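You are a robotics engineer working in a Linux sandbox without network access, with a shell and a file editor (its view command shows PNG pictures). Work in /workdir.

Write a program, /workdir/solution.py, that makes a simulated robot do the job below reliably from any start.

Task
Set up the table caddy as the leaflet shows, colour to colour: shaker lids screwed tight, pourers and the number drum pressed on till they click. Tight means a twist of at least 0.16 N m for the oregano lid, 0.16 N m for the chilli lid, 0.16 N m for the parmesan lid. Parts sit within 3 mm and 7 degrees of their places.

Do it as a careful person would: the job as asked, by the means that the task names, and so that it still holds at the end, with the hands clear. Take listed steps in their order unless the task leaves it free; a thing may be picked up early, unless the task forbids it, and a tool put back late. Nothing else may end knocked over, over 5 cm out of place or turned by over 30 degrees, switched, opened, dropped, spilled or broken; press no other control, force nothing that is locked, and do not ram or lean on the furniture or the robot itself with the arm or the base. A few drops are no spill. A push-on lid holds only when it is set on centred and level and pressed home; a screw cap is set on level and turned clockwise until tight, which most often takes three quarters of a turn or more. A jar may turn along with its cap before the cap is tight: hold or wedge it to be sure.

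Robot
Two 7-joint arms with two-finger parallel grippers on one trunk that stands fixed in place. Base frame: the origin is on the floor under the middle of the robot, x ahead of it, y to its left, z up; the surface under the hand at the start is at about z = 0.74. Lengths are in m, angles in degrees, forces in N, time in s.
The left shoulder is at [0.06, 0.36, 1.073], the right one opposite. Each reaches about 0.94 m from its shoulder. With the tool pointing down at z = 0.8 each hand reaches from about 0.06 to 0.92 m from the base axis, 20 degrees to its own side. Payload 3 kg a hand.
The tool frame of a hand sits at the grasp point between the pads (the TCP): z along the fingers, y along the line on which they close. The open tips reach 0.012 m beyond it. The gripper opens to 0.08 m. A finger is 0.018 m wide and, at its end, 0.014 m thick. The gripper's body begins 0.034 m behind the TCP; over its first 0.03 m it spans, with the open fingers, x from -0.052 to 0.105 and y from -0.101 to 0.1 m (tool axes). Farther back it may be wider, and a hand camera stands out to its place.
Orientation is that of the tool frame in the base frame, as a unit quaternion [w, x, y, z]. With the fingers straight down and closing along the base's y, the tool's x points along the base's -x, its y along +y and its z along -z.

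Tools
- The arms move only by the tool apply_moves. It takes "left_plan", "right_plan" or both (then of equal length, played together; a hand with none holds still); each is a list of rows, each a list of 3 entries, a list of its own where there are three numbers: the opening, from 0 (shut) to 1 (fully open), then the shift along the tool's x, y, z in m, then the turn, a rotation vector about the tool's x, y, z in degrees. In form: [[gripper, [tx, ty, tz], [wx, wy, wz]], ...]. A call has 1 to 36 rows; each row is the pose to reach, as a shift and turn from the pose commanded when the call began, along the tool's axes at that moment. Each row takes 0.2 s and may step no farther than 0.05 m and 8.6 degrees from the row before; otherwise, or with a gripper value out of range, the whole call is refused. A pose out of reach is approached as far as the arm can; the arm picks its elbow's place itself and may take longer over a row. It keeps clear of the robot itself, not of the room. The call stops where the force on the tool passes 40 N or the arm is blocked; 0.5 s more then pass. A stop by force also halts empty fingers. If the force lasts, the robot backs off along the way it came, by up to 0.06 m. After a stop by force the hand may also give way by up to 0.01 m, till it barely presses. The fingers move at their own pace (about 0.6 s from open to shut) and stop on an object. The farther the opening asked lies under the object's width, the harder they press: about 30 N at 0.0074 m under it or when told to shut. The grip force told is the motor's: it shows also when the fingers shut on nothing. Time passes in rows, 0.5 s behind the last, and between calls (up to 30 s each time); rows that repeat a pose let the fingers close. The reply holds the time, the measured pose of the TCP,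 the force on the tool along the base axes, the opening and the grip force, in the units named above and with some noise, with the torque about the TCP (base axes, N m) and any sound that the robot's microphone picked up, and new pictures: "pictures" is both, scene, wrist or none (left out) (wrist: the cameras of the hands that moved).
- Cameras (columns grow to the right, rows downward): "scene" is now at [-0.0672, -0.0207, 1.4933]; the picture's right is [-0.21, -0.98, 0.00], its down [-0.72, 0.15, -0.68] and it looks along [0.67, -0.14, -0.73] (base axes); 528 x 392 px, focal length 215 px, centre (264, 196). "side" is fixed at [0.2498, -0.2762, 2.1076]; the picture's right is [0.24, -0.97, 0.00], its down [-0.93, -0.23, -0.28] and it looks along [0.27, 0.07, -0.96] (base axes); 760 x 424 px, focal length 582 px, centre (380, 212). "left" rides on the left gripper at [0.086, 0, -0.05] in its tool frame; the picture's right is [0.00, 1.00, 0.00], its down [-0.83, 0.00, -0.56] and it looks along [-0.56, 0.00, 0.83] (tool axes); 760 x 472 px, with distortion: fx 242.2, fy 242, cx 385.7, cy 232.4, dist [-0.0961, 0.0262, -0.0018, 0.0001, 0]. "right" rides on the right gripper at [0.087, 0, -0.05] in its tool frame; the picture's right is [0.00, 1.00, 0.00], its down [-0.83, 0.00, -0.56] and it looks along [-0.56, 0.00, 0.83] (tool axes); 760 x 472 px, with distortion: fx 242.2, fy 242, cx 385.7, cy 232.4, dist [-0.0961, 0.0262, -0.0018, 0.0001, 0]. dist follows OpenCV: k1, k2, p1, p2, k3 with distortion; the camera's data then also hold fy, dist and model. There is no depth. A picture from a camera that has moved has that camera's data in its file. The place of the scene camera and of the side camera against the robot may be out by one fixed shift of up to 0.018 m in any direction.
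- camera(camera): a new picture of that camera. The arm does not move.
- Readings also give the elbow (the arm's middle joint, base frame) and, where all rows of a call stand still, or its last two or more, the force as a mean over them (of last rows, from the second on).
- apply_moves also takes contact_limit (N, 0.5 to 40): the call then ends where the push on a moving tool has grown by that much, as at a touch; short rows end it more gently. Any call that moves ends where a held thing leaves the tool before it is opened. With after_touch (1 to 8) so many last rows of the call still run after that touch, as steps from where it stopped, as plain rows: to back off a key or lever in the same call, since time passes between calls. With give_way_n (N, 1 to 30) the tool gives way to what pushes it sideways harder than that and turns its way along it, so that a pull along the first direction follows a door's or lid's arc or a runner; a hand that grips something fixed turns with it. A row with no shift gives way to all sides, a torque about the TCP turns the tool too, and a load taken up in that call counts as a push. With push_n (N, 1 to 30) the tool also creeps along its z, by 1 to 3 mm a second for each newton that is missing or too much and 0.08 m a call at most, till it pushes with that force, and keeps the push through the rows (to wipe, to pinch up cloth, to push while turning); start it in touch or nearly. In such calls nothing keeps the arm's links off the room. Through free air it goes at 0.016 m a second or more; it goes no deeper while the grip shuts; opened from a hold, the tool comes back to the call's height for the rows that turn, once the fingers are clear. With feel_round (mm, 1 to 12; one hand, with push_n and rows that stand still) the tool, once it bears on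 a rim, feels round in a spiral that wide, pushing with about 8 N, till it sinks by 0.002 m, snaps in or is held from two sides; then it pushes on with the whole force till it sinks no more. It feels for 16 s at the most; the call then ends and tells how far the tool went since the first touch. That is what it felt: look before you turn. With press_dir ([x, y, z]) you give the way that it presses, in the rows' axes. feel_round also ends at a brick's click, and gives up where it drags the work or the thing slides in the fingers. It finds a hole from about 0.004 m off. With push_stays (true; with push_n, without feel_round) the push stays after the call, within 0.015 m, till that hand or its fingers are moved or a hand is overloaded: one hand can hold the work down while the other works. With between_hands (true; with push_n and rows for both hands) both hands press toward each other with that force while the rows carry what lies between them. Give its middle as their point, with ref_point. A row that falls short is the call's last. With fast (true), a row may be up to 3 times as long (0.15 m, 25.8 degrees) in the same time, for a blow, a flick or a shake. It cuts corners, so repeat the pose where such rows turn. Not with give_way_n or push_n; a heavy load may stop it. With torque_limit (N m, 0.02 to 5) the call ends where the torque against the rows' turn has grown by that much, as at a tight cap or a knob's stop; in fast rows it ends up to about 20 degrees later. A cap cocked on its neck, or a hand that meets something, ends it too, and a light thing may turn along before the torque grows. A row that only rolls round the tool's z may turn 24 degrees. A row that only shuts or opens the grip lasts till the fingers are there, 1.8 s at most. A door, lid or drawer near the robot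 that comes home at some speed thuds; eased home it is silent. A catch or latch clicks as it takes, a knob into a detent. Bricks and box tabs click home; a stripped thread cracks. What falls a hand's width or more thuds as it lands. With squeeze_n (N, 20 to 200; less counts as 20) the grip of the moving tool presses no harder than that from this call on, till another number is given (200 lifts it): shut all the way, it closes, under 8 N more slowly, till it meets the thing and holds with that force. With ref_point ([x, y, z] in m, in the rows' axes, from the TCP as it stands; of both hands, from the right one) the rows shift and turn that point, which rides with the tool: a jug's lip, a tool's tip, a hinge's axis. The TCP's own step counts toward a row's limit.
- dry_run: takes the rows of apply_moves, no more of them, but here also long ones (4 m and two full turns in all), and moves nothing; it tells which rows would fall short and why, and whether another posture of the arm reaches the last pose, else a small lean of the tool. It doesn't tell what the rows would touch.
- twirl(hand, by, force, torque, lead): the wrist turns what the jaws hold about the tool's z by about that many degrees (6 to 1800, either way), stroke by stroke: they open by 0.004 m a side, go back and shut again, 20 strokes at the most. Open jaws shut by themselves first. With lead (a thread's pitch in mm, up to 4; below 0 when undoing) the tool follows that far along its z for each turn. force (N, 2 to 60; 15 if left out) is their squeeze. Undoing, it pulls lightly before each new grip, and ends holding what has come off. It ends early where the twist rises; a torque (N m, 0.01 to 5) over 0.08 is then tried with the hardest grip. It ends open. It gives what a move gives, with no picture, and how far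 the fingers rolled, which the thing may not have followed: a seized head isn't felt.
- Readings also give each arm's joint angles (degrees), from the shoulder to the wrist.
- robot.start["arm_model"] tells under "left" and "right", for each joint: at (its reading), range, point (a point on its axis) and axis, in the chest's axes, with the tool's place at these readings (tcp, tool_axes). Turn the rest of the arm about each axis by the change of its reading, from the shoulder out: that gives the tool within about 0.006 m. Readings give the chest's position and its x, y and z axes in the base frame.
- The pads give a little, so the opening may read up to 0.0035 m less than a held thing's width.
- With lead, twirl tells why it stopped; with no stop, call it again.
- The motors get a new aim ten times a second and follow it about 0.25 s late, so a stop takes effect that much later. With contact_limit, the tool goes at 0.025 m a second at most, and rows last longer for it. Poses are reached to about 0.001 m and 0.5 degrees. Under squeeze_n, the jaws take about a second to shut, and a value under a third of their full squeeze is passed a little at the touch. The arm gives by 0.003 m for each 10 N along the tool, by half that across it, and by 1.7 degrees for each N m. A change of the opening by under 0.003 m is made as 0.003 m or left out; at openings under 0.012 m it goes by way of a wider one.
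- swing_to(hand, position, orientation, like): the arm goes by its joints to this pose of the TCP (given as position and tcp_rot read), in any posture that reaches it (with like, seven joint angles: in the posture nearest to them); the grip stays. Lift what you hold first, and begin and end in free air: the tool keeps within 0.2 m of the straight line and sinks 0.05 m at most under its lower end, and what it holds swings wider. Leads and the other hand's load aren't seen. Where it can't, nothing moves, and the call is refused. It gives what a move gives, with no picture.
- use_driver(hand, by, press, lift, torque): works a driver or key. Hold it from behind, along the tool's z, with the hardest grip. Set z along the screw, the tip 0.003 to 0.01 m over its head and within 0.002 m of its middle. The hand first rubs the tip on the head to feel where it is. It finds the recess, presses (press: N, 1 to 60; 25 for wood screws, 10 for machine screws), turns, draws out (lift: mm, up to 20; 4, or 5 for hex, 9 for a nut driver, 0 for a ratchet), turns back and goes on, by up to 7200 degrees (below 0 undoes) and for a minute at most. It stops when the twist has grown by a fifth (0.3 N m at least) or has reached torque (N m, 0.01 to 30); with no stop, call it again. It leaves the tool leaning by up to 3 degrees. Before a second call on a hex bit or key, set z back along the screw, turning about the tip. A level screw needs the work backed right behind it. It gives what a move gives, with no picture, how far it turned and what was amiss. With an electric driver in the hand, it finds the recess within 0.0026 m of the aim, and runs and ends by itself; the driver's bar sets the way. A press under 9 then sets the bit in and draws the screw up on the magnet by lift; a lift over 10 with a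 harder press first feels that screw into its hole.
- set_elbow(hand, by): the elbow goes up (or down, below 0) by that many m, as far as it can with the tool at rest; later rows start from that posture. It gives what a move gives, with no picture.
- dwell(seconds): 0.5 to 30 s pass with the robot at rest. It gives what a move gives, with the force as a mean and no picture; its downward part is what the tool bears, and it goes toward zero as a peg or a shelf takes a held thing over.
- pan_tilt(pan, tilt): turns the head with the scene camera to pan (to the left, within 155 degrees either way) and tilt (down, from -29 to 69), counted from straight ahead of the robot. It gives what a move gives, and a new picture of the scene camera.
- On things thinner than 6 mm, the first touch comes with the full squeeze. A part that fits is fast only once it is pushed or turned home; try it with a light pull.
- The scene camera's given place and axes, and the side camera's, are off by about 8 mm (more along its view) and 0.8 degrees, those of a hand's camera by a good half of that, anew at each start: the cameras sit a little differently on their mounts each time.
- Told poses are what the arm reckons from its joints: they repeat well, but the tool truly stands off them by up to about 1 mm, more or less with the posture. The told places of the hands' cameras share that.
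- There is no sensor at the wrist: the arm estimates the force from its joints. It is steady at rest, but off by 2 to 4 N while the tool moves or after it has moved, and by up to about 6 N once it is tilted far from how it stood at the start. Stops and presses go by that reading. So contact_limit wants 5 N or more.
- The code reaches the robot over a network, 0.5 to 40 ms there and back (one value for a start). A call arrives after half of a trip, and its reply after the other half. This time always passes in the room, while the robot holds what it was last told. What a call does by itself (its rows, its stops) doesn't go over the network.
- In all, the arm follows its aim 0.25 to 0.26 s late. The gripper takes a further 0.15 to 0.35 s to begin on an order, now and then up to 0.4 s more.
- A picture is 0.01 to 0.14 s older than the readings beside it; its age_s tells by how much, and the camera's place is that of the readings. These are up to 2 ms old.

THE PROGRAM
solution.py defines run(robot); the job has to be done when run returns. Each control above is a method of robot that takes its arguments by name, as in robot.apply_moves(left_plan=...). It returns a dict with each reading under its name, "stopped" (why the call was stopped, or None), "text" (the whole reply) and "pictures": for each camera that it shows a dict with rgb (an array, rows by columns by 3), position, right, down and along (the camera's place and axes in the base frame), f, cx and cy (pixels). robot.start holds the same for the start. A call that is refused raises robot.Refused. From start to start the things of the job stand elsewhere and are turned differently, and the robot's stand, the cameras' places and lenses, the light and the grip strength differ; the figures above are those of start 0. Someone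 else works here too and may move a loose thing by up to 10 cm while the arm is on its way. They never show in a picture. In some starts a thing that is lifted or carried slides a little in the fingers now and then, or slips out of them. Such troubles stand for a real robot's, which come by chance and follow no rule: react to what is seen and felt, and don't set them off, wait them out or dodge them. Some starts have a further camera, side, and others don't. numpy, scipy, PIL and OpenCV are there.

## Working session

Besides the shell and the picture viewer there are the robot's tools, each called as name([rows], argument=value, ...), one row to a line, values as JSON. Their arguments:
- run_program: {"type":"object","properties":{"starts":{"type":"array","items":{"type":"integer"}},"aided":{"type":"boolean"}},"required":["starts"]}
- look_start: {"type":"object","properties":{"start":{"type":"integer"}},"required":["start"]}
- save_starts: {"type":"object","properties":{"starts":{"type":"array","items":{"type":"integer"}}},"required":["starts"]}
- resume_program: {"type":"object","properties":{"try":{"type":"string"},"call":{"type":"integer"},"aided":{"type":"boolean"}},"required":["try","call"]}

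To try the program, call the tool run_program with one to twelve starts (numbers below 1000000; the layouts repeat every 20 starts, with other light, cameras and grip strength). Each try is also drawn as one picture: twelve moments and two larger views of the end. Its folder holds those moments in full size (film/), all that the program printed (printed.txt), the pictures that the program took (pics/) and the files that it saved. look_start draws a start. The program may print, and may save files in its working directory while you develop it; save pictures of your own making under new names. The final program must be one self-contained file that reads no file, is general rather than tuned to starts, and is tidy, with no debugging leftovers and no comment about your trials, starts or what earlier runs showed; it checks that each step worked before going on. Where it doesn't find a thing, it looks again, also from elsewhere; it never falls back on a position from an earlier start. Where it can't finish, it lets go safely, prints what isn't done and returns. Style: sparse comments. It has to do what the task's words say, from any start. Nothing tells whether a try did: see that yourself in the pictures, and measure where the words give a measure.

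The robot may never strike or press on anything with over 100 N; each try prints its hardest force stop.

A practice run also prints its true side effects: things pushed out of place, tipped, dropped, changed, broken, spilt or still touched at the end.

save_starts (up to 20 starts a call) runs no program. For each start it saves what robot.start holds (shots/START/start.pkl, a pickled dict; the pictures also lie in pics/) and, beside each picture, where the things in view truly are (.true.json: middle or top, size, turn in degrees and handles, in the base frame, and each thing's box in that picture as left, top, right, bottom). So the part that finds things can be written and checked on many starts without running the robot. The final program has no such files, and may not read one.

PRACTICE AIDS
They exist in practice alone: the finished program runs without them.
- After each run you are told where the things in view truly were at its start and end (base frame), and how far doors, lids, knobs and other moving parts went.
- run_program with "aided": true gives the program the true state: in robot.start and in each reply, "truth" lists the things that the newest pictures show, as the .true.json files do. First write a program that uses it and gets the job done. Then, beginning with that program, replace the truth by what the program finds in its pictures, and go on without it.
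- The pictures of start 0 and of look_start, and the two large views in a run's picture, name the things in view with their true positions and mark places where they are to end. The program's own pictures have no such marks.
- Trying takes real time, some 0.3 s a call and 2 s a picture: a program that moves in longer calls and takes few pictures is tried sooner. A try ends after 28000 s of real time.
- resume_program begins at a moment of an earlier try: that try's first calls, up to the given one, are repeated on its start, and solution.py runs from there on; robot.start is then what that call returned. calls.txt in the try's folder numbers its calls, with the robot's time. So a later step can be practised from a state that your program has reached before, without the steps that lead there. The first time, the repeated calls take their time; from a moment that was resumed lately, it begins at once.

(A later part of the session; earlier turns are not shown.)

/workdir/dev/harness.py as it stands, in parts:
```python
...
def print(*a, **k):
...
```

```bash
cd /workdir && python3 dev/lids.py 026 | cut -c1-150; grep -n -B14 -A3 -m1 "no clear route" runs/026_start41/dev.txt | cut -c1-200
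```

```text
start40 chi lean -41 x45 237/2.1/0.8 317/2.7/0.2 396/3.5/0.8 461/3.9/1.6 461/3.9/1.5 461/3.7/2.5
start40 par lean 31 x45 300/2.7/1.1 375/3.3/0.8 450/4.0/0.9 466/4.0/0.6 466/3.2/1.8 465/2.1/1.8t5
start40 ore lean -40 x45 179/1.6/0.5 268/2.3/0.4 357/3.1/1.2 446/3.8/0.9 452/3.8/1.6 452/3.9/2.3
start41 chi lean 38 x45 239/2.2/0.5 319/2.8/0.2 398/3.4/0.7 461/4.0/0.6 461/4.2/2.2 462/3.9/1.3
start41 par lean 39 x12 250/2.1/1.0 262/1.8/0.8 273/1.9/0.7 284/2.3/1.6 295/2.0/1.3 307/2.0/1.5
start41 ore lean 20 x45 316/2.7/0.5 396/3.4/0.5 461/3.8/2.7 462/4.2/2.6 461/4.3/3.0 461/4.3/2.2
start42 chi lean 30 x45 344/2.6/1.1 412/2.9/1.1 471/3.9/1.1 473/3.9/2.5 472/4.0/3.5 473/4.1/4.5
start42 par lean 30 x45 277/2.8/0.5 346/3.3/1.2 414/3.9/0.7 465/4.5/0.9 469/4.2/0.6 469/3.9/1.8
start42 ore lean 30 x45 313/2.3/1.0 392/3.0/1.1 461/3.5/1.2 462/4.0/6.7 462/3.9/4.7 462/3.9/6.5
start43 chi lean 30 x45 348/3.1/0.4 418/3.6/1.4 470/4.0/1.6 472/4.2/3.7 472/4.3/4.6 472/4.0/4.5
start43 par lean 31 x45 322/2.6/0.2 387/3.3/0.5 451/3.8/0.6 475/3.9/1.9 476/4.1/3.0 476/3.9/4.4
start43 ore lean 31 x45 254/2.3/0.0 337/3.1/0.8 422/3.9/0.9 455/4.0/1.1 455/3.9/3.6 455/3.8/4.1
start44 chi lean 30 x45 278/2.5/0.9 348/3.0/1.0 416/3.8/1.8 473/4.2/2.8 472/4.2/4.9 472/4.3/7.7
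start44 par lean 30 x45 323/2.6/0.6 387/3.2/0.9 452/3.9/1.0 476/4.0/1.1 476/4.3/1.1 476/3.6/1.0
start44 ore lean -30 x45 251/2.1/0.4 335/3.0/1.0 419/3.5/1.0 452/3.9/2.1 457/4.1/7.9 456/3.8/7.7
start48 chi lean -41 x45 328/2.9/1.3 383/3.3/1.3 438/4.1/1.4 485/4.3/2.1 486/4.1/1.4 485/4.2/2.2
start48 par lean -40 x45 322/2.8/0.3 386/3.6/1.4 451/3.9/1.5 475/4.1/0.7 475/3.5/6.9! 476/2.7/5.8t4
start48 ore lean -40 x45 180/1.7/0.1 270/2.2/0.1 359/3.1/0.4 447/3.8/0.5 450/3.9/0.9 450/3.9/4.4
start51 chi lean 20 x45 365/3.0/0.9 425/3.3/0.8 465/3.7/0.9 479/3.8/5.0 479/4.0/7.5 480/4.0/7.4
start51 par lean 19 x45 453/3.6/1.1 475/3.3/0.7t3 475/3.6/0.2t3 476/4.3/2.1 475/4.3/1.8 476/4.0/1.9
start51 ore lean 30 x45 253/2.0/0.1 336/2.7/1.0 419/3.5/0.7 457/4.1/0.9 456/4.1/8.8 456/4.1/9.9
start56  lean 20 x40 nan/3.6/0.1 nan/3.6/1.9 nan/4.2/0.5 nan/4.4/2.4 nan/4.3/5.1 nan/4.3/4.5
start56  lean -41 x45 nan/2.4/0.1 nan/2.9/0.7 nan/3.3/1.2 nan/4.1/2.5 nan/3.9/8.9 nan/3.4/10.5
start57 chi lean 30 x45 278/2.6/0.3 348/3.1/0.9 418/3.7/0.4 470/4.1/1.1 471/4.3/2.1 471/4.2/2.5
start57 par lean -41 x45 300/2.8/0.4 359/3.3/0.5 419/3.8/0.5 476/4.3/1.0 481/4.2/3.1 481/4.2/3.6
start57 ore lean -40 x45 178/1.8/0.3 268/2.7/1.0 357/3.2/1.3 443/4.0/1.0 451/4.2/4.8 451/4.1/5.5
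start62 chi lean 30 x45 347/2.8/0.5 417/3.4/0.8 474/4.1/1.5 474/4.3/3.9 474/4.3/2.6 474/4.1/4.1
start62 par lean 30 x45 278/2.8/0.3 347/3.3/0.7 417/4.2/0.9 470/4.5/0.7 470/3.6/2.7 469/4.3/3.3
start62 ore lean 30 x45 316/2.7/0.5 394/3.4/1.4 459/4.1/3.3 462/4.2/5.9 462/4.4/6.9 462/4.4/4.1
195-[375 518s]    stroke z 0.8457 [-3.7  2.5 30.5] [([0.643, -0.045, 0.823], -6.0), ([0.643, -0.045, 0.786], 100.0)]
196-[379 528s]    stroke z 0.8448 [-1.8  3.5 28.2] [([0.643, -0.045, 0.823], -85.0), ([0.643, -0.045, 0.786], 99.0)]
197-[383 536s]    stroke z 0.8438 [-1.1  2.3 27.4] [([0.643, -0.046, 0.822], -165.0), ([0.643, -0.045, 0.786], 99.0)]
198-[386 540s]    > apply_moves left hand out of reach, approached as far as the arm can: row 1 (row 1: joint 7 at its end (1 is at the shoulder); short by 0.0 m and 8.0 degrees)
199-[387 542s]    stroke z 0.8441 [-1.5  1.6 30.8] [([0.644, -0.045, 0.822], -178.0), ([0.643, -0.045, 0.786], 98.0)]
200-[390 546s]    > apply_moves left hand out of reach, approached as far as the arm can: row 1 (row 1: joint 6, 7 at its end (1 is at the shoulder); short by 0.002 m and 11.0 degrees)
201-[391 549s]    stroke z 0.844 [-4.2  3.  30.9] [([0.644, -0.046, 0.822], 171.0), ([0.644, -0.046, 0.786], 98.0)]
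202-[394 552s]    > apply_moves left hand out of reach, approached as far as the arm can: row 1 (row 1: joint 7 at its end (1 is at the shoulder); short by 0.001 m and 12.0 degrees)
203-[395 555s]    stroke z 0.8436 [ 1.8  3.  31.3] [([0.643, -0.046, 0.822], 160.0), ([0.643, -0.046, 0.786], 98.0)]
204-[398 558s]    > apply_moves left hand out of reach, approached as far as the arm can: row 1 (row 1: joint 7 at its end (1 is at the shoulder); short by 0.001 m and 11.0 degrees)
205-[399 561s]    stroke z 0.8439 [-2.1  1.8 30.8] [([0.644, -0.046, 0.822], 148.0), ([0.644, -0.046, 0.786], 97.0)]
206-[402 564s]    > apply_moves left hand out of reach, approached as far as the arm can: row 1 (row 1: joint 7 at its end (1 is at the shoulder); short by 0.001 m and 11.0 degrees)
207-[403 567s]    stroke z 0.8439 [-2.   1.3 28.5] [([0.644, -0.046, 0.822], 136.0), ([0.644, -0.046, 0.786], 97.0)]
208-[406 570s]   screwed [0.644, -0.045, 0.822]
209:[406 570s] PRINT parmesan lid: no clear route
210-[406 570s] RECOVER
211-[406 570s] PRINT parmesan lid: no clear route
212-[406 570s] RECOVER
```

```bash
cd /workdir && python3 dev/lg.py 026_start41 364 388 | cut -c1-250; python3 - <<'E'
import pickle,numpy as np
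st=pickle.load(open('/workdir/shots/1/start.pkl','rb'))
print(st['arm_model']['left']['range'], st['arm_model']['right']['range'])
E
```

```text
364 camera left 
365 apply_moves left 2 rows last 0.36 [ 0.047 -0.001  0.062] [ 0. -0.  0.] {} -> [ 0.642 -0.044  0.86 ] lean 38 head 40 w 0.0293 F [1.7, 0.4, 1.5] q [ 48.  43.  -8.  91. -44.  50. 113.] 
366 apply_moves left 4 rows last 0.36 [ 0.006 -0.     0.007] [ 0. -0. -0.] {'fast': True} -> [ 0.642 -0.044  0.851] lean 38 head 40 w 0.0293 F [0.8, 0.9, 0.4] q [ 48.  44.  -8.  91. -44.  50. 113.] 
367 apply_moves left 17 rows last 0.36 [ 0.  0. -0.] [49.3  0.  63. ] {'push_n': 30} -> [ 0.641 -0.044  0.846] lean 39 head -40 w 0.0303 F [-3.1, 2.8, 28.6] q [ 33.  44.  -9.  97. -89. -14.  81.] 
368 apply_moves left 4 rows last 0.36 [-0.008 -0.001 -0.011] [-0.3 -1.4  0.4] {} -> [ 0.64  -0.044  0.846] lean 39 head -40 w 0.0294 F [1.0, 0.3, 4.4] q [ 22.  44.   3.  97. -96.  -8.  83.] 
369 apply_moves left 2 rows last 0.36 [-0.009  0.    -0.011] [0. 0. 0.] {} -> [ 0.641 -0.044  0.857] lean 39 head -40 w 0.0293 F [0.6, 0.0, -0.9] q [ 21.  42.   5. 101. -86.  -7.  72.] 
370 apply_moves left 7 rows last 0.36 [0.004 0.    0.005] [-49.9   1.4 -62.6] {'fast': True} -> [ 0.642 -0.045  0.852] lean 38 head 40 w 0.0293 F [0.5, -0.3, 1.4] q [ 46.  44.  -5.  91. -47.  51. 114.] 
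371 apply_moves left 17 rows last 0.36 [ 0.  0. -0.] [49.3  0.  63. ] {'push_n': 30} -> [ 0.641 -0.044  0.845] lean 39 head -40 w 0.03 F [-2.0, 4.1, 28.7] q [ 34.  45. -11.  96. -91. -15.  85.] 
372 apply_moves left 4 rows last 0.36 [-0.008 -0.    -0.011] [-0.2 -1.2 -0.1] {} -> [ 0.641 -0.044  0.846] lean 39 head -40 w 0.0293 F [0.1, 0.7, 2.4] q [  32.   45.   -9.   94. -100.  -14.   93.] 
373 apply_moves left 2 rows last 0.36 [-0.009  0.    -0.011] [ 0. -0. -0.] {} -> [ 0.64  -0.044  0.857] lean 39 head -40 w 0.0293 F [1.1, 0.0, -0.8] q [  42.   46.  -21.   92. -100.  -20.   99.] 
374 apply_moves left 7 rows last 0.36 [0.003 0.001 0.006] [-49.6   0.9 -62.6] {'fast': True} -> [ 0.64  -0.044  0.858] lean 39 head -27 w 0.0293 F [0.9, -0.6, 0.5] q [ 65.  55. -50.  92. -90. -27. 119.] 
375 apply_moves left 11 rows last 0.36 [0.004 0.001 0.007] [7.9 1.  9.7] {'push_n': 30} -> [ 0.642 -0.043  0.846] lean 39 head -40 w 0.0293 F [-3.7, 2.5, 30.5] q [ 59.  56. -46.  92. -80. -34.  97.] 
376 apply_moves left 4 rows last 0.36 [-0.009  0.001 -0.012] [ 0.1 -1.  -0.1] {} -> [ 0.642 -0.043  0.846] lean 39 head -40 w 0.0293 F [-0.9, -0.3, 4.4] q [ 53.  52. -36.  93. -85. -28.  95.] 
377 apply_moves left 2 rows last 0.36 [-0.009 -0.    -0.011] [-0. -0. -0.] {} -> [ 0.643 -0.043  0.859] lean 39 head -40 w 0.0293 F [2.3, -1.6, -0.8] q [ 50.  49. -33.  92. -92. -26.  99.] 
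378 apply_moves left 7 rows last 0.36 [ 0.005 -0.002  0.006] [-49.8   0.6 -62.6] {'fast': True} -> [ 0.642 -0.045  0.851] lean 38 head 40 w 0.0293 F [1.5, 0.6, 1.7] q [ 53.  44. -14.  92. -40.  47. 111.] 
379 apply_moves left 17 rows last 0.36 [ 0.  0. -0.] [49.3  0.  63. ] {'push_n': 30} -> [ 0.642 -0.044  0.845] lean 39 head -40 w 0.0306 F [-1.8, 3.5, 28.2] q [ 29.  44.  -4.  99. -83. -12.  74.] 
380 apply_moves left 4 rows last 0.36 [-0.008  0.    -0.011] [-0.  -1.2 -0.2] {} -> [ 0.642 -0.044  0.845] lean 39 head -40 w 0.0296 F [1.3, 0.1, 4.2] q [ 35.  44. -12.  99. -83. -16.  77.] 
381 apply_moves left 2 rows last 0.36 [-0.009 -0.    -0.011] [0. 0. 0.] {} -> [ 0.642 -0.044  0.857] lean 39 head -40 w 0.0293 F [0.2, -0.6, -0.3] q [ 23.  42.   2. 101. -82.  -8.  69.] 
382 apply_moves left 7 rows last 0.36 [ 0.004 -0.     0.004] [-49.8   1.1 -62.3] {'fast': True} -> [ 0.642 -0.045  0.851] lean 38 head 40 w 0.0293 F [2.3, 0.8, 1.2] q [ 46.  44.  -6.  91. -46.  50. 114.] 
383 apply_moves left 17 rows last 0.36 [ 0.  0. -0.] [49.3  0.  63. ] {'push_n': 30} -> [ 0.643 -0.044  0.844] lean 39 head -40 w 0.0302 F [-1.1, 2.3, 27.4] q [ 39.  47. -18.  93. -96. -19.  94.] 
384 apply_moves left 4 rows last 0.36 [-0.009  0.    -0.01 ] [ 0.3 -0.9 -0. ] {} -> [ 0.643 -0.044  0.844] lean 39 head -40 w 0.0296 F [-0.7, 1.3, 4.6] q [ 38.  46. -16.  94. -94. -18.  91.] 
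385 apply_moves left 2 rows last 0.36 [-0.009 -0.    -0.011] [ 0.  0. -0.] {} -> [ 0.642 -0.044  0.855] lean 39 head -40 w 0.0293 F [1.0, -1.8, -0.9] q [ 42.  47. -22.  91. -99. -21. 100.] 
386 apply_moves left 7 rows last 0.36 [ 0.003 -0.     0.003] [-49.9   0.6 -62.5] {'fast': True} -> [ 0.642 -0.045  0.856] lean 39 head -28 w 0.0293 F [2.0, -0.9, -0.1] q [ 64.  54. -48.  92. -90. -27. 118.] 
387 apply_moves left 10 rows last 0.36 [0.004 0.    0.004] [ 7.   1.  10.1] {'push_n': 30} -> [ 0.642 -0.044  0.844] lean 39 head -40 w 0.0295 F [-1.5, 1.6, 30.8] q [ 59.  56. -45.  92. -81. -34.  97.] 
388 apply_moves left 4 rows last 0.36 [-0.009  0.    -0.011] [ 0.1 -0.8  0. ] {} -> [ 0.642 -0.044  0.844] lean 39 head -40 w 0.0294 F [0.5, -0.7, 3.5] q [ 53.  52. -37.  93. -85. -28.  95.] 
[[-164.0, 164.0], [-99.0, 99.0], [-164.0, 164.0], [6.0, 174.0], [-164.0, 164.0], [-33.0, 179.0], [-209.0, 119.0]] [[-164.0, 164.0], [-99.0, 99.0], [-164.0, 164.0], [6.0, 174.0], [-164.0, 164.0], [-33.0, 179.0], [-209.0, 119.0]]
```

```bash
cd /workdir && for s in 40 51 56; do echo "# $s"; awk '/===== number post/{p=1} /===== number drum/{p=0} p' runs/026_start$s/dev.txt | grep -E "pick|grasp|lower|load" | cut -c1-175 | awk '!/load/ || n++%4==0' | head -24; done
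```

```text
# 40
[143 189s]  pick number post left cost 4.0 lean -25>65 head -95>-9
[155 205s]   grasp [-0.1 -0.1  0.1] tilt 90.1/90 seen 0.91/117 [-1.2 -0.2  1.7  0.   0.2 -0. ]
[159 211s]    load 0.80/117 [-0.5  0.1  0.4 -0.  -0.1 -0. ] [ 0.2 -1.   0.8] tilt 0.1/0
[163 214s]   lower h=18.8 stop dev [0.6 0.1] F [-0.1  1.   2.2] true off x 2.2 y 1.6 z 0.837 tilt 0
[165 215s]    load 0.68/117 [-0.5  0.1  0.4  0.   0.1  0. ] [ 0.6 -1.2  0.1] tilt 0.1/0
[167 217s]   lower h=18.9 stop dev [-0.5 -0.2] F [ 0.4  1.5 -0.3] true off x 1.2 y 1.8 z 0.837 tilt 0
[171 220s]   lower h=18.7 stop dev [-0.1 -0.3] F [-1.9  0.6  1.1] true off x 3.2 y 1.5 z 0.837 tilt 0
[173 221s]    load 0.67/117 [-0.5  0.1  0.4 -0.   0.2 -0. ] [ 0.4 -0.7  0.4] tilt 0.1/0
[175 223s]   lower h=18.7 stop dev [-0.2 -0.5] F [ 0.1 -0.8  2.4] true off x 1.9 y -0.4 z 0.837 tilt 0
[179 226s]   lower h=18.7 stop dev [-0.  -0.7] F [-0.2 -0.1  2.1] true off x 2.2 y 1.6 z 0.837 tilt 0
[181 227s]    load 0.67/117 [-0.5  0.1  0.4 -0.   0.2 -0. ] [-0.  -0.8  0.7] tilt 0.1/0
[183 229s]   lower h=18.6 stop dev [ 0.1 -0.2] F [1.5 0.3 0.8] true off x 3.0 y 0.5 z 0.837 tilt 0
[187 232s]   lower h=18.7 stop dev [ 0.2 -0.4] F [-2.6 -0.4  1.3] true off x 2.4 y 2.6 z 0.837 tilt 0
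[189 233s]    load 0.66/117 [-0.4  0.1  0.4 -0.   0.2 -0. ] [ 0.5 -0.8  0.4] tilt 0.1/0
[191 235s]   lower h=18.9 stop dev [-0. -0.] F [0.8 1.1 1.9] true off x 0.4 y 2.9 z 0.837 tilt 0
[195 239s]   lower h=0.9 stop dev [ 0.4 -0. ] F [ 0.6 -1.   1.3] true off x 0.1 y 0.9 z 0.819 tilt 0
# 51
[170 256s]  pick number post right cost 6.2 lean -25>65 head 135>90
[180 268s]   grasp [-0.6  0.5 -0. ] tilt 90.0/90 seen 0.89/95 [ 0.2  0.   0.9 -0.  -0.6 -0. ]
[183 272s]    load 0.95/97 [-0.5  0.1  2.  -0.   1.   0. ] [ 0.3 -0.4  0.2] tilt 0.1/0
[185 276s]   lower h=0.3 stop dev [ 0.3 -0.1] F [ 2.9 -1.4  0.4] true off x 350.8 y -98.7 z 0.811 tilt 1
[187 278s]  pick number post right cost 0.4 lean 10>10 head 180>163
[197 288s]   grasp [-2.3  0.3  0. ] tilt 0.1/0 seen 0.87/126 [-0.1  0.   1.1  0.   0.9 -0. ]
[202 294s]    load 0.57/128 [ 1.5  0.1  2.8 -0.  -1.1 -0. ] [-2.9  1.5  0.4] tilt 0.2/0
[204 296s]   lower h=18.1 stop dev [0.6 0.3] F [ 0.6 -0.4  0.2] true off x 2.6 y -1.0 z 0.837 tilt 0
[208 299s]   lower h=17.8 stop dev [ 0.2 -0.2] F [ 0.  -0.1  0.3] true off x 1.9 y 0.2 z 0.837 tilt 0
[210 300s]    load 0.60/128 [ 1.7  0.1  3.4  0.  -1.3  0. ] [-2.9  1.1 -0.1] tilt 0.2/0
[212 302s]   lower h=18.2 stop dev [ 0.4 -0. ] F [ 0.5 -1.1  0.9] true off x 3.8 y -0.3 z 0.837 tilt 0
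[216 305s]   lower h=18.2 stop dev [0.2 0.2] F [-0.2  0.   0.3] true off x 1.6 y -0.7 z 0.837 tilt 0
[218 306s]    load 0.57/128 [ 1.7  0.1  3.4  0.  -1.4 -0. ] [-2.6  1.6  0. ] tilt 0.2/0
[220 308s]   lower h=18.0 stop dev [0.1 0.4] F [ 0.  -1.2  0.2] true off x 1.9 y 0.2 z 0.837 tilt 0
[224 311s]   lower h=18.1 stop dev [0.  0.3] F [ 1.  -0.7 -0.4] true off x 2.6 y -1.0 z 0.837 tilt 0
[226 312s]    load 0.55/128 [ 1.4  0.1  2.6  0.  -1.1  0. ] [-2.6  1.3  0.3] tilt 0.2/0
[228 314s]   lower h=18.1 stop dev [ 0.5 -0.1] F [ 0.2 -1.1  0.5] true off x 3.1 y 0.9 z 0.837 tilt 0
[232 318s]   lower h=0.3 stop dev [-0.4  0.4] F [-0.3 -0.4  0.9] true off x 0.6 y -0.4 z 0.819 tilt 0
# 56
[186 286s]  pick number post left cost 6.0 lean -35>55 head -90>-90
[197 303s]   grasp [-0.4  0.  -0. ] tilt 90.0/90 seen 0.96/81 [-0.8  0.1  1.9  0.  -0.  -0. ]
[200 307s]    load 0.84/82 [-0.1  0.   0.1  0.   0.  -0. ] [-0.3  0.9  0.6] tilt 0.2/0
[202 310s]   lower h=0.2 stop dev [0.1 0.1] F [-0.4 -1.2  1.9] true off x 329.3 y 82.3 z 0.811 tilt 0
[204 313s]  pick number post left cost 0.3 lean 10>10 head 180>153
[214 322s]   grasp [-2.9  0.3  0. ] tilt 0.2/0 seen 0.90/126 [-0.8  0.   1.   0.   1.5 -0. ]
[219 327s]    load 0.55/128 [ 2.2  0.1  4.  -0.  -1.9  0. ] [-2.7  1.5 -0.1] tilt 0.1/0
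[221 329s]   lower h=18.4 stop dev [0. 0.] F [ 0.5 -0.6  1.9] true off x 2.9 y 0.5 z 0.837 tilt 0
[225 332s]   lower h=18.5 stop dev [-0.3 -0.2] F [ 1.  -1.6  2.4] true off x 1.5 y 0.0 z 0.837 tilt 0
[227 333s]    load 0.57/128 [ 2.2  0.1  4.   0.  -1.9 -0. ] [-2.8  2.  -0.1] tilt 0.1/0
[229 335s]   lower h=18.2 stop dev [-0.2  0.1] F [ 0.7 -1.9  3.5] true off x 3.8 y -0.0 z 0.837 tilt 0
[233 338s]   lower h=18.5 stop dev [-0.3  0.2] F [ 0.3 -2.5  2.4] true off x 2.0 y -1.3 z 0.837 tilt 0
[235 339s]    load 0.62/128 [ 2.1  0.1  4.   0.  -1.9  0. ] [-2.6  2.4  0.4] tilt 0.1/0
[237 341s]   lower h=18.5 stop dev [-0.8  0.1] F [-1.4 -0.4  0.1] true off x 2.0 y 0.9 z 0.837 tilt 0
[241 344s]   lower h=18.5 stop dev [-0.5 -0.1] F [ 0.4 -1.8  0.4] true off x 3.3 y -0.9 z 0.837 tilt 0
[243 345s]    load 0.57/128 [ 2.1  0.1  4.   0.  -2.  -0. ] [-2.3  2.1  0.4] tilt 0.1/0
[245 347s]   lower h=18.4 stop dev [-0.   0.2] F [-0.4  0.   3.6] true off x 2.9 y 0.5 z 0.837 tilt 0
[249 350s]   lower h=17.2 stop dev [-0.6  0.2] F [ 0.3 -0.8  2.3] true off x 0.6 y 0.5 z 0.836 tilt 0
[251 351s]    load 0.62/128 [ 2.1  0.1  4.1 -0.  -2.   0. ] [-2.7  1.8 -0.3] tilt 0.1/0
[253 353s]   lower h=17.3 stop dev [-0.9 -0.3] F [-2.9 -0.1  1.3] true off x 0.2 y -0.4 z 0.836 tilt 0
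[257 356s]   lower h=18.4 stop dev [-0.7 -0.1] F [ 0.1 -1.1  1.5] true off x 3.3 y 1.3 z 0.837 tilt 0
[259 357s]    load 0.53/130 [ 2.1  0.1  4.1  0.  -2.1  0. ] [-2.3  2.2  0.4] tilt 0.1/0
[261 360s]   lower h=18.5 stop dev [ 0.1 -0.3] F [0.3 0.  1.5] true off x 4.7 y -0.5 z 0.837 tilt 0
[265 364s]   lower h=0.4 stop dev [ 0.2 -0. ] F [-1.6 -0.1  1.8] true off x 0.2 y -0.4 z 0.819 tilt 0
```

```bash
cd /workdir && wc -l src/*.py && cat src/p4.py | sed -n 1,330p
```

```text
  380 src/p1.py
  300 src/p2.py
  484 src/p3.py
  621 src/p4.py
 1785 total


# ---------------------------------------------------------------- the scene

LOAD_SIGMA = (0.004, 0.0006, 0.004, 0, 5, 0)  # how far a held part may slide, along and about the tool's axes
SURE, LIKELY = 0.5, 0.36  # scores of a match


class Scene:
    """Where everything is, kept up to date from the wrist pictures."""

    def __init__(self):
        self.parts = make_parts()
        self.caddy, self.leaflet = Caddy(self.parts), Leaflet()
        self.bodies = {body.name: body for body in (self.caddy, self.leaflet, *self.parts.values())}
        self.table = None

    def others(self, body):
        return [other for other in self.bodies.values() if other is not body and other.pose is not None]

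    def seek(self, body, views, **area):
        """The score of the best resting pose of a body in the views, and that pose."""
        return max((find(body, views, self.others(body), tilt, self.table, **area) for tilt in body.tilts),
                   key=lambda item: item[0])

    def find_leaflet(self, views):
        """Finds the leaflet, which stands somewhere behind the caddy and faces the robot."""
        for view in views:
            view.hide([self.caddy])
        matcher = Matcher(self.leaflet, views, self.leaflet.stance(0))
        behind = frame(self.caddy.pose[:3, 3] + (0.33, 0, 0), (0, 0, -90))
        rough = [matcher.search(behind, (0.06, 0.1), 6, rounds=1, count=1000) for _ in range(4)]
        poses = np.array([matcher.search(pose, (0.01, 0.04), 3, rounds=5) for pose in rough])
        self.leaflet.pose = poses[matcher.rate(poses).argmax()]

    def find_parts(self, views):
        """Finds the plainest parts first, since each find rules out look-alikes of the rest."""
        for least, part in product((0.65, SURE, LIKELY), self.parts.values()):
            if part.pose is None:
                score, pose = self.seek(part, views)
                part.pose = pose if score > least else None

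    def goal(self, part):
        return self.bodies[part.base].pose @ part.seat

    def shift(self, body, pose):
        """Moves a body along with all that sits on it."""
        for part in self.parts.values():
            if part.placed and part.base == body.name:
                self.shift(part, pose @ inverse(body.pose) @ part.pose)
        body.pose = pose

    def mask(self, body, views):
        """Hides whatever may stand in front of the body. Gives the share of it that stays in sight."""
        corners = carry(body.pose, body.key.corners())
        for view in views:
            eye = view.pose[:3, 3]
            reach = np.linalg.norm(body.centre() - eye) + body.radius
            view.hide([other for other in self.others(body)
                       if np.linalg.norm(other.centre() - eye) < reach and not (body.placed and other.name == body.base)
                       and carry(other.pose, other.corners)[:, 2].max() > corners[:, 2].min() + 0.004])
        return max(view.lookup(corners)[2].mean() for view in views)

    def measure(self, body, views, sigma, **options):
        self.mask(body, views)
        return align(body, body.pose, views, sigma, **options)

    def calibrate(self, views):
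        """Corrects the cameras' places on the hands, and the caddy's pose, so that all views of it agree."""
        self.caddy.pose = self.measure(self.caddy, views, (0.01, 0.01, 0, 0, 0, 3), reaches=(14, 10, 6, 3, 2),
                                       mount=(0.006,) * 3 + (0.6,) * 3).pose

    def confirm(self, part, views, least_sight=0.4):
        """Checks a loose part's place, and finds it nearby if it has been moved. False if it is gone."""
        if self.mask(part, views) < least_sight:
            return True
        found = Matcher(part, views, part.pose).settle(part.pose)
        for pose in [part.tipped(tilt) for tilt in part.tilts if 1 < abs(tilt - tilt_of(part.pose)) < 45]:
            other = Matcher(part, views, pose).settle(pose)
            found = other if other[0] > found[0] + 0.04 else found
        if found[0] < SURE:
            other = self.seek(part, views, centre=part.centre()[:2], reach=(0.15, 0.15))
            found = other if other[0] > max(found[0] + 0.1, LIKELY + 0.05) else found
        if found[0] > LIKELY - 0.04:
            part.pose = found[1]
        return part.pose is found[1]

    def confirm_around(self, part, views):
        """Checks the places of the loose parts near this one."""
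        for other in self.others(part):
            if other.loose and np.linalg.norm(other.centre() - part.centre()) < 0.25:
                self.confirm(other, views, 0.8)

    def shows(self, part, views):
        """Whether the views show a placed part in its place."""
        fit = self.measure(part, views, (0.002, 0.002, 0.002, 0, 0, 0), reaches=(4, 2))
        return fit.traced > 20 and max(fit.share, Matcher(part, views).rate(fit.pose[None])[0]) > 0.45

    def track_caddy(self, views):
        """Follows small moves of the caddy."""
        fit = self.measure(self.caddy, views, (0.001, 0.001, 0.0005, 0, 0, 0.3))
        if fit.traced > 40 and fit.share < 0.85:
            wide = self.measure(self.caddy, views, (0.008, 0.008, 0.0005, 0, 0, 3), reaches=(16, 10, 6, 3, 2))
            if wide.share > 0.7 and wide.close > 1.1 * fit.close + 10:
                fit = wide
        if fit.share > 0.5:
            fit.pose[2, 3] = np.clip(fit.pose[2, 3], TABLE - 0.001, TABLE + 0.001)
            self.shift(self.caddy, fit.pose)
        elif fit.traced > 100 and fit.share < 0.35:
            raise Trouble("the caddy isn't where it was")

    def track_base(self, part, views):
        self.track_caddy(views)
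        base = self.bodies[part.base]
        if base is not self.caddy:
            sigma = (0.0002, 0.0002, 0, 0.5, 0.5, 0) if base.kind == "post" else (0.0005, 0.0005, 0, 0, 0, 0)
            fit = self.measure(base, views, sigma, reaches=(4, 2))
            if fit.share > 0.4:
                base.pose = fit.pose

    def load_in_view(self, arm, view, guess, reaches):
        """Where the view shows the held part, in the tool frame."""
        arm.load.pose = view.hand @ guess
        fit = self.measure(arm.load, [view], LOAD_SIGMA, pivot=view.hand, reaches=reaches)
        return fit._replace(pose=inverse(view.hand) @ fit.pose)

    def track_load(self, arm, view):
        """Follows a slide of the held part by comparing the view with the one from when it was gripped."""
        part = arm.load
        fit = self.load_in_view(arm, view, arm.seen.pose, (3, 2))
        if fit.share < 0.8 * arm.seen.share:
            wide = self.load_in_view(arm, view, arm.seen.pose, (16, 10, 6, 3, 2))
            if wide.share > fit.share + 0.2:
                fit = wide
        grasp = fit.pose @ inverse(arm.seen.pose) @ arm.grasp
        moved = np.linalg.norm(carry(grasp, part.corners) - carry(arm.grasp, part.corners), axis=1).max()
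        if moved > 0.0015 and fit.share > 0.7 * arm.seen.share:
            arm.grasp, arm.seen = grasp, fit
        part.pose = view.hand @ arm.grasp


# ---------------------------------------------------------------- the job

THREAD_TURN, THREAD_DEPTH, LAST_STROKE = 540, 0.0045, 45
# Viewpoints of the left hand, mirrored for the right: (x, y, z, heading, lean) and (heading, lean, distance).
WIDE_LOOKS = (0.4, 0.3, 1.05, 0, 0), (0.58, 0.08, 1.08, 0, -10), (0.66, 0.38, 1.06, -60, 0)
CADDY_LOOKS = (-30, -15, 0.27), (-100, -10, 0.28), (40, 0, 0.29), (-30, 15, 0.34), (-50, 45, 0.38)


class Outdated(Trouble):
    """Things aren't where they were when the move was planned."""


def probes(spacing):
    """Offsets on a hexagonal grid, the likeliest first; the cameras judge x less well than y."""
    grid = np.array([(i + j / 2, j * 0.866, 0) for i in range(-5, 6) for j in range(-3, 4)])
    return spacing * grid[np.argsort(np.hypot(grid[:, 0] + 0.01, 1.4 * grid[:, 1]))][:19]


class Job:
    def __init__(self, robot):
        self.robot = robot
        self.arms = [Arm(robot, "right"), Arm(robot, "left")]
        self.scene = Scene()
        self.planner = Planner(self.arms, self.scene.bodies)
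        self.done = set()

    # Getting about

    def travel(self, arm, end, above=0.06):
        """Takes the hand over the things to a pose straight above end."""
        for other in self.arms if end is not arm.rest else []:
            if other is not arm:
                self.park(other)
        route = self.planner.route(arm, Station(arm.pose, arm.joints), end, arm.load, arm.grasp, above)
        if not route:
            raise Trouble("no clear route")
        lift, stations = route
        if lift > 0.003:
            arm.rise(lift, hold=0)
        for station in stations:
            if arm.load and not arm.holds_load():
                raise Trouble("it slipped")
            arm.swing(station)

    def park(self, arm):
        if np.linalg.norm(arm.pose[:3, 3] - arm.rest.pose[:3, 3]) > 0.04:
            self.travel(arm, arm.rest, 0)

    def look_from(self, arm, poses):
        """A list with the view from the easiest of these poses; empty if none can be reached."""
        costs, joints = self.planner.postures(arm, poses, self.planner.crowding(poses, arm.opening, None))
        for k in np.argsort(costs + 0.2 * np.linalg.norm(joints - arm.joints, axis=1))[:3]:
            station = Station(poses[k], joints[k])
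            if costs[k] < IN_THE_WAY and self.planner.route(arm, Station(arm.pose, arm.joints), station, above=0):
                self.travel(arm, station, 0)
                return [arm.look()]
        return []

    def look_at(self, arm, spot, headings, lean, distance):
        focus = carry(arm.camera.mount, np.array([[0, 0, distance]]))[0]
        return self.look_from(arm, frame(spot) @ tool(headings, lean) @ frame(-focus))

    def look_down_on(self, spot, headings=np.arange(-90, 91, 30)):
        for arm in sorted(self.arms, key=lambda arm: -arm.sign * spot[1]):
            views = self.look_at(arm, spot, headings, 0, 0.33)
            if views:
                return views
        return []

    # Finding things

    def survey(self):
        """Finds the caddy, calibrates the wrist cameras on it, and then finds the parts."""
        scene, caddy, views = self.scene, self.scene.caddy, []
        self.arms[1].swing(self.arms[1].rest)
        for arm in self.arms:
            side, wide = arm.sign, []
            for x, y, z, heading, lean in WIDE_LOOKS:
                wide += self.look_from(arm, frame([(x, y * side, z)]) @ tool(heading * side, lean))
            arm.camera.balance_on_table(wide)
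            views += wide
            scene.table = table_top(views)
            if caddy.pose is None:
                self.find_caddy(views)
            scene.find_leaflet(views)
            for heading, lean, distance in CADDY_LOOKS:
                views += self.look_at(arm, caddy.centre(), np.array([0, -12, 12]) + heading * side, lean, distance)
            scene.calibrate(views)
        scene.find_leaflet(views)
        scene.find_parts(views)
        for part in scene.parts.values():
            if part.pose is None:
                self.hunt(part)

    def find_caddy(self, views):
        """Finds the caddy, with whatever sits in it, in these views or else in further ones."""
        scene, caddy = self.scene, self.scene.caddy
        loose = [body for body in scene.others(caddy) if not body.placed]
        for spot in ((0.6, 0, TABLE), (0.6, -0.2, TABLE), (0.6, 0.2, TABLE), None):
            pose = find(caddy, views, loose, 0, scene.table)[1]
            if pose is not None:
                last = pose if caddy.pose is None else caddy.pose
                caddy.pose = last
                scene.shift(caddy, pose)
                fit = scene.measure(caddy, views, (0.01, 0.01, 0, 0, 0, 3), reaches=(14, 10, 6, 3))
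                scene.shift(caddy, fit.pose if fit.share > 0.3 else last)
                if fit.share > 0.3:
                    return
            if spot:
                views = views + self.look_from(self.arms[0], frame([np.add(spot, (0, 0, 0.33))]) @ tool(0, -10))
        raise Trouble("the caddy can't be found")

    def check_caddy(self):
        """Looks at the caddy from above and makes sure of its place."""
        views = self.look_down_on(self.scene.caddy.centre())
        try:
            self.scene.track_caddy(views)
        except Trouble:
            self.find_caddy(views)
            self.scene.track_caddy(self.look_down_on(self.scene.caddy.centre()))
        return views

    def hunt(self, part, least=LIKELY):
        """Looks for a part, upright or fallen, from one place after another, beginning where it last was."""
        spots = [(x, y, TABLE) for x in (0.42, 0.68) for y in (-0.42, -0.15, 0.1, 0.35)]
        if part.pose is not None:
            last = np.r_[part.centre()[:2], TABLE]
            spots = [last, last] + sorted(spots, key=lambda spot: np.linalg.norm(spot - last))
        part.pose, part.tilts, views, best = None, {*part.tilts, 0, 90}, [], (least, None)
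        for spot, headings in zip(spots, cycle(((-30, 0, 30), (-90, -60, 60, 90)))):
            views = views[-2:] + self.look_down_on(spot + RANDOM.uniform(-0.03, 0.03, 3) * (1, 1, 0), headings)
            if len(views) > 1:
                best = max(best, self.scene.seek(part, views), key=lambda item: item[0])
            if best[1] is not None and best[0] > SURE:
                break
        part.pose = best[1]

    def review(self, part, views):
        """Tells whether a placed part is in its place. One that isn't seen there is looked for on the table."""
        if not self.scene.shows(part, views) and not self.scene.shows(part, self.look_down_on(part.centre())):
            place = part.pose
            self.hunt(part, SURE)
            if part.pose is None:
                part.pose = place
            else:
                part.placed = part.tight = False
                self.done.discard(part.name)
        return part.placed

    # Handling

    def pick(self, part, plan):
        arm, scene = plan.arm, self.scene
        planned, grip = part.pose, inverse(part.pose) @ plan.start.pose
        lying = tilt_of(planned) > 45
        part.width, opening = plan.width, plan.width + PICK_PLAY
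        clear = carry(planned, part.corners)[:, 2].max() + 0.02 - plan.start.pose[2, 3]
        self.travel(arm, plan.start, clear + 0.05)
        views = []
        for low in (False, True):
            if low:
                arm.set_fingers(opening)
                arm.move(up(clear) @ part.pose @ grip)
            views.append(arm.look())
            if not scene.confirm(part, views[-1:]) and not part.faint:
                self.hunt(part)
                part.faint = part.pose is not None and np.linalg.norm((part.pose - planned)[:3, 3]) < 0.01
                raise Outdated()
            scene.confirm_around(part, views[-1:])
            moved = np.linalg.norm(carry(part.pose, part.corners) - carry(planned, part.corners), axis=1).max()
            if moved > 0.03 or abs(tilt_of(part.pose) - tilt_of(planned)) > 5:
                raise Outdated()
            if self.planner.in_the_way(arm, plan.start._replace(pose=part.pose @ grip), opening, part):
                raise Outdated()
        sigma = (0.002, 0.002, 0.0005, 0, 0, 2 * (lying or part.turns > 0))
        fit = scene.measure(part, views, sigma, pivot=frame(part.centre()), reaches=(4, 2))
        part.pose = fit.pose if fit.share > 0.35 else part.pose
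        part.pose = up(planned[2, 3] - part.pose[2, 3]) @ part.pose
        target = part.pose @ grip
        if np.linalg.norm((target - arm.aim)[:2, 3]) > 0.003:
            arm.move(up(clear) @ target, hold=0)
        arm.move(target, step=0.005, contact_limit=12)
        arm.set_fingers(0)
        arm.move(arm.aim)
        if abs(arm.width - part.width) > 0.005:
            arm.set_fingers(opening)
            part.faint = False
            raise Trouble("the fingers didn't close on it")
        arm.origin = plan.start._replace(pose=target), part.pose
```

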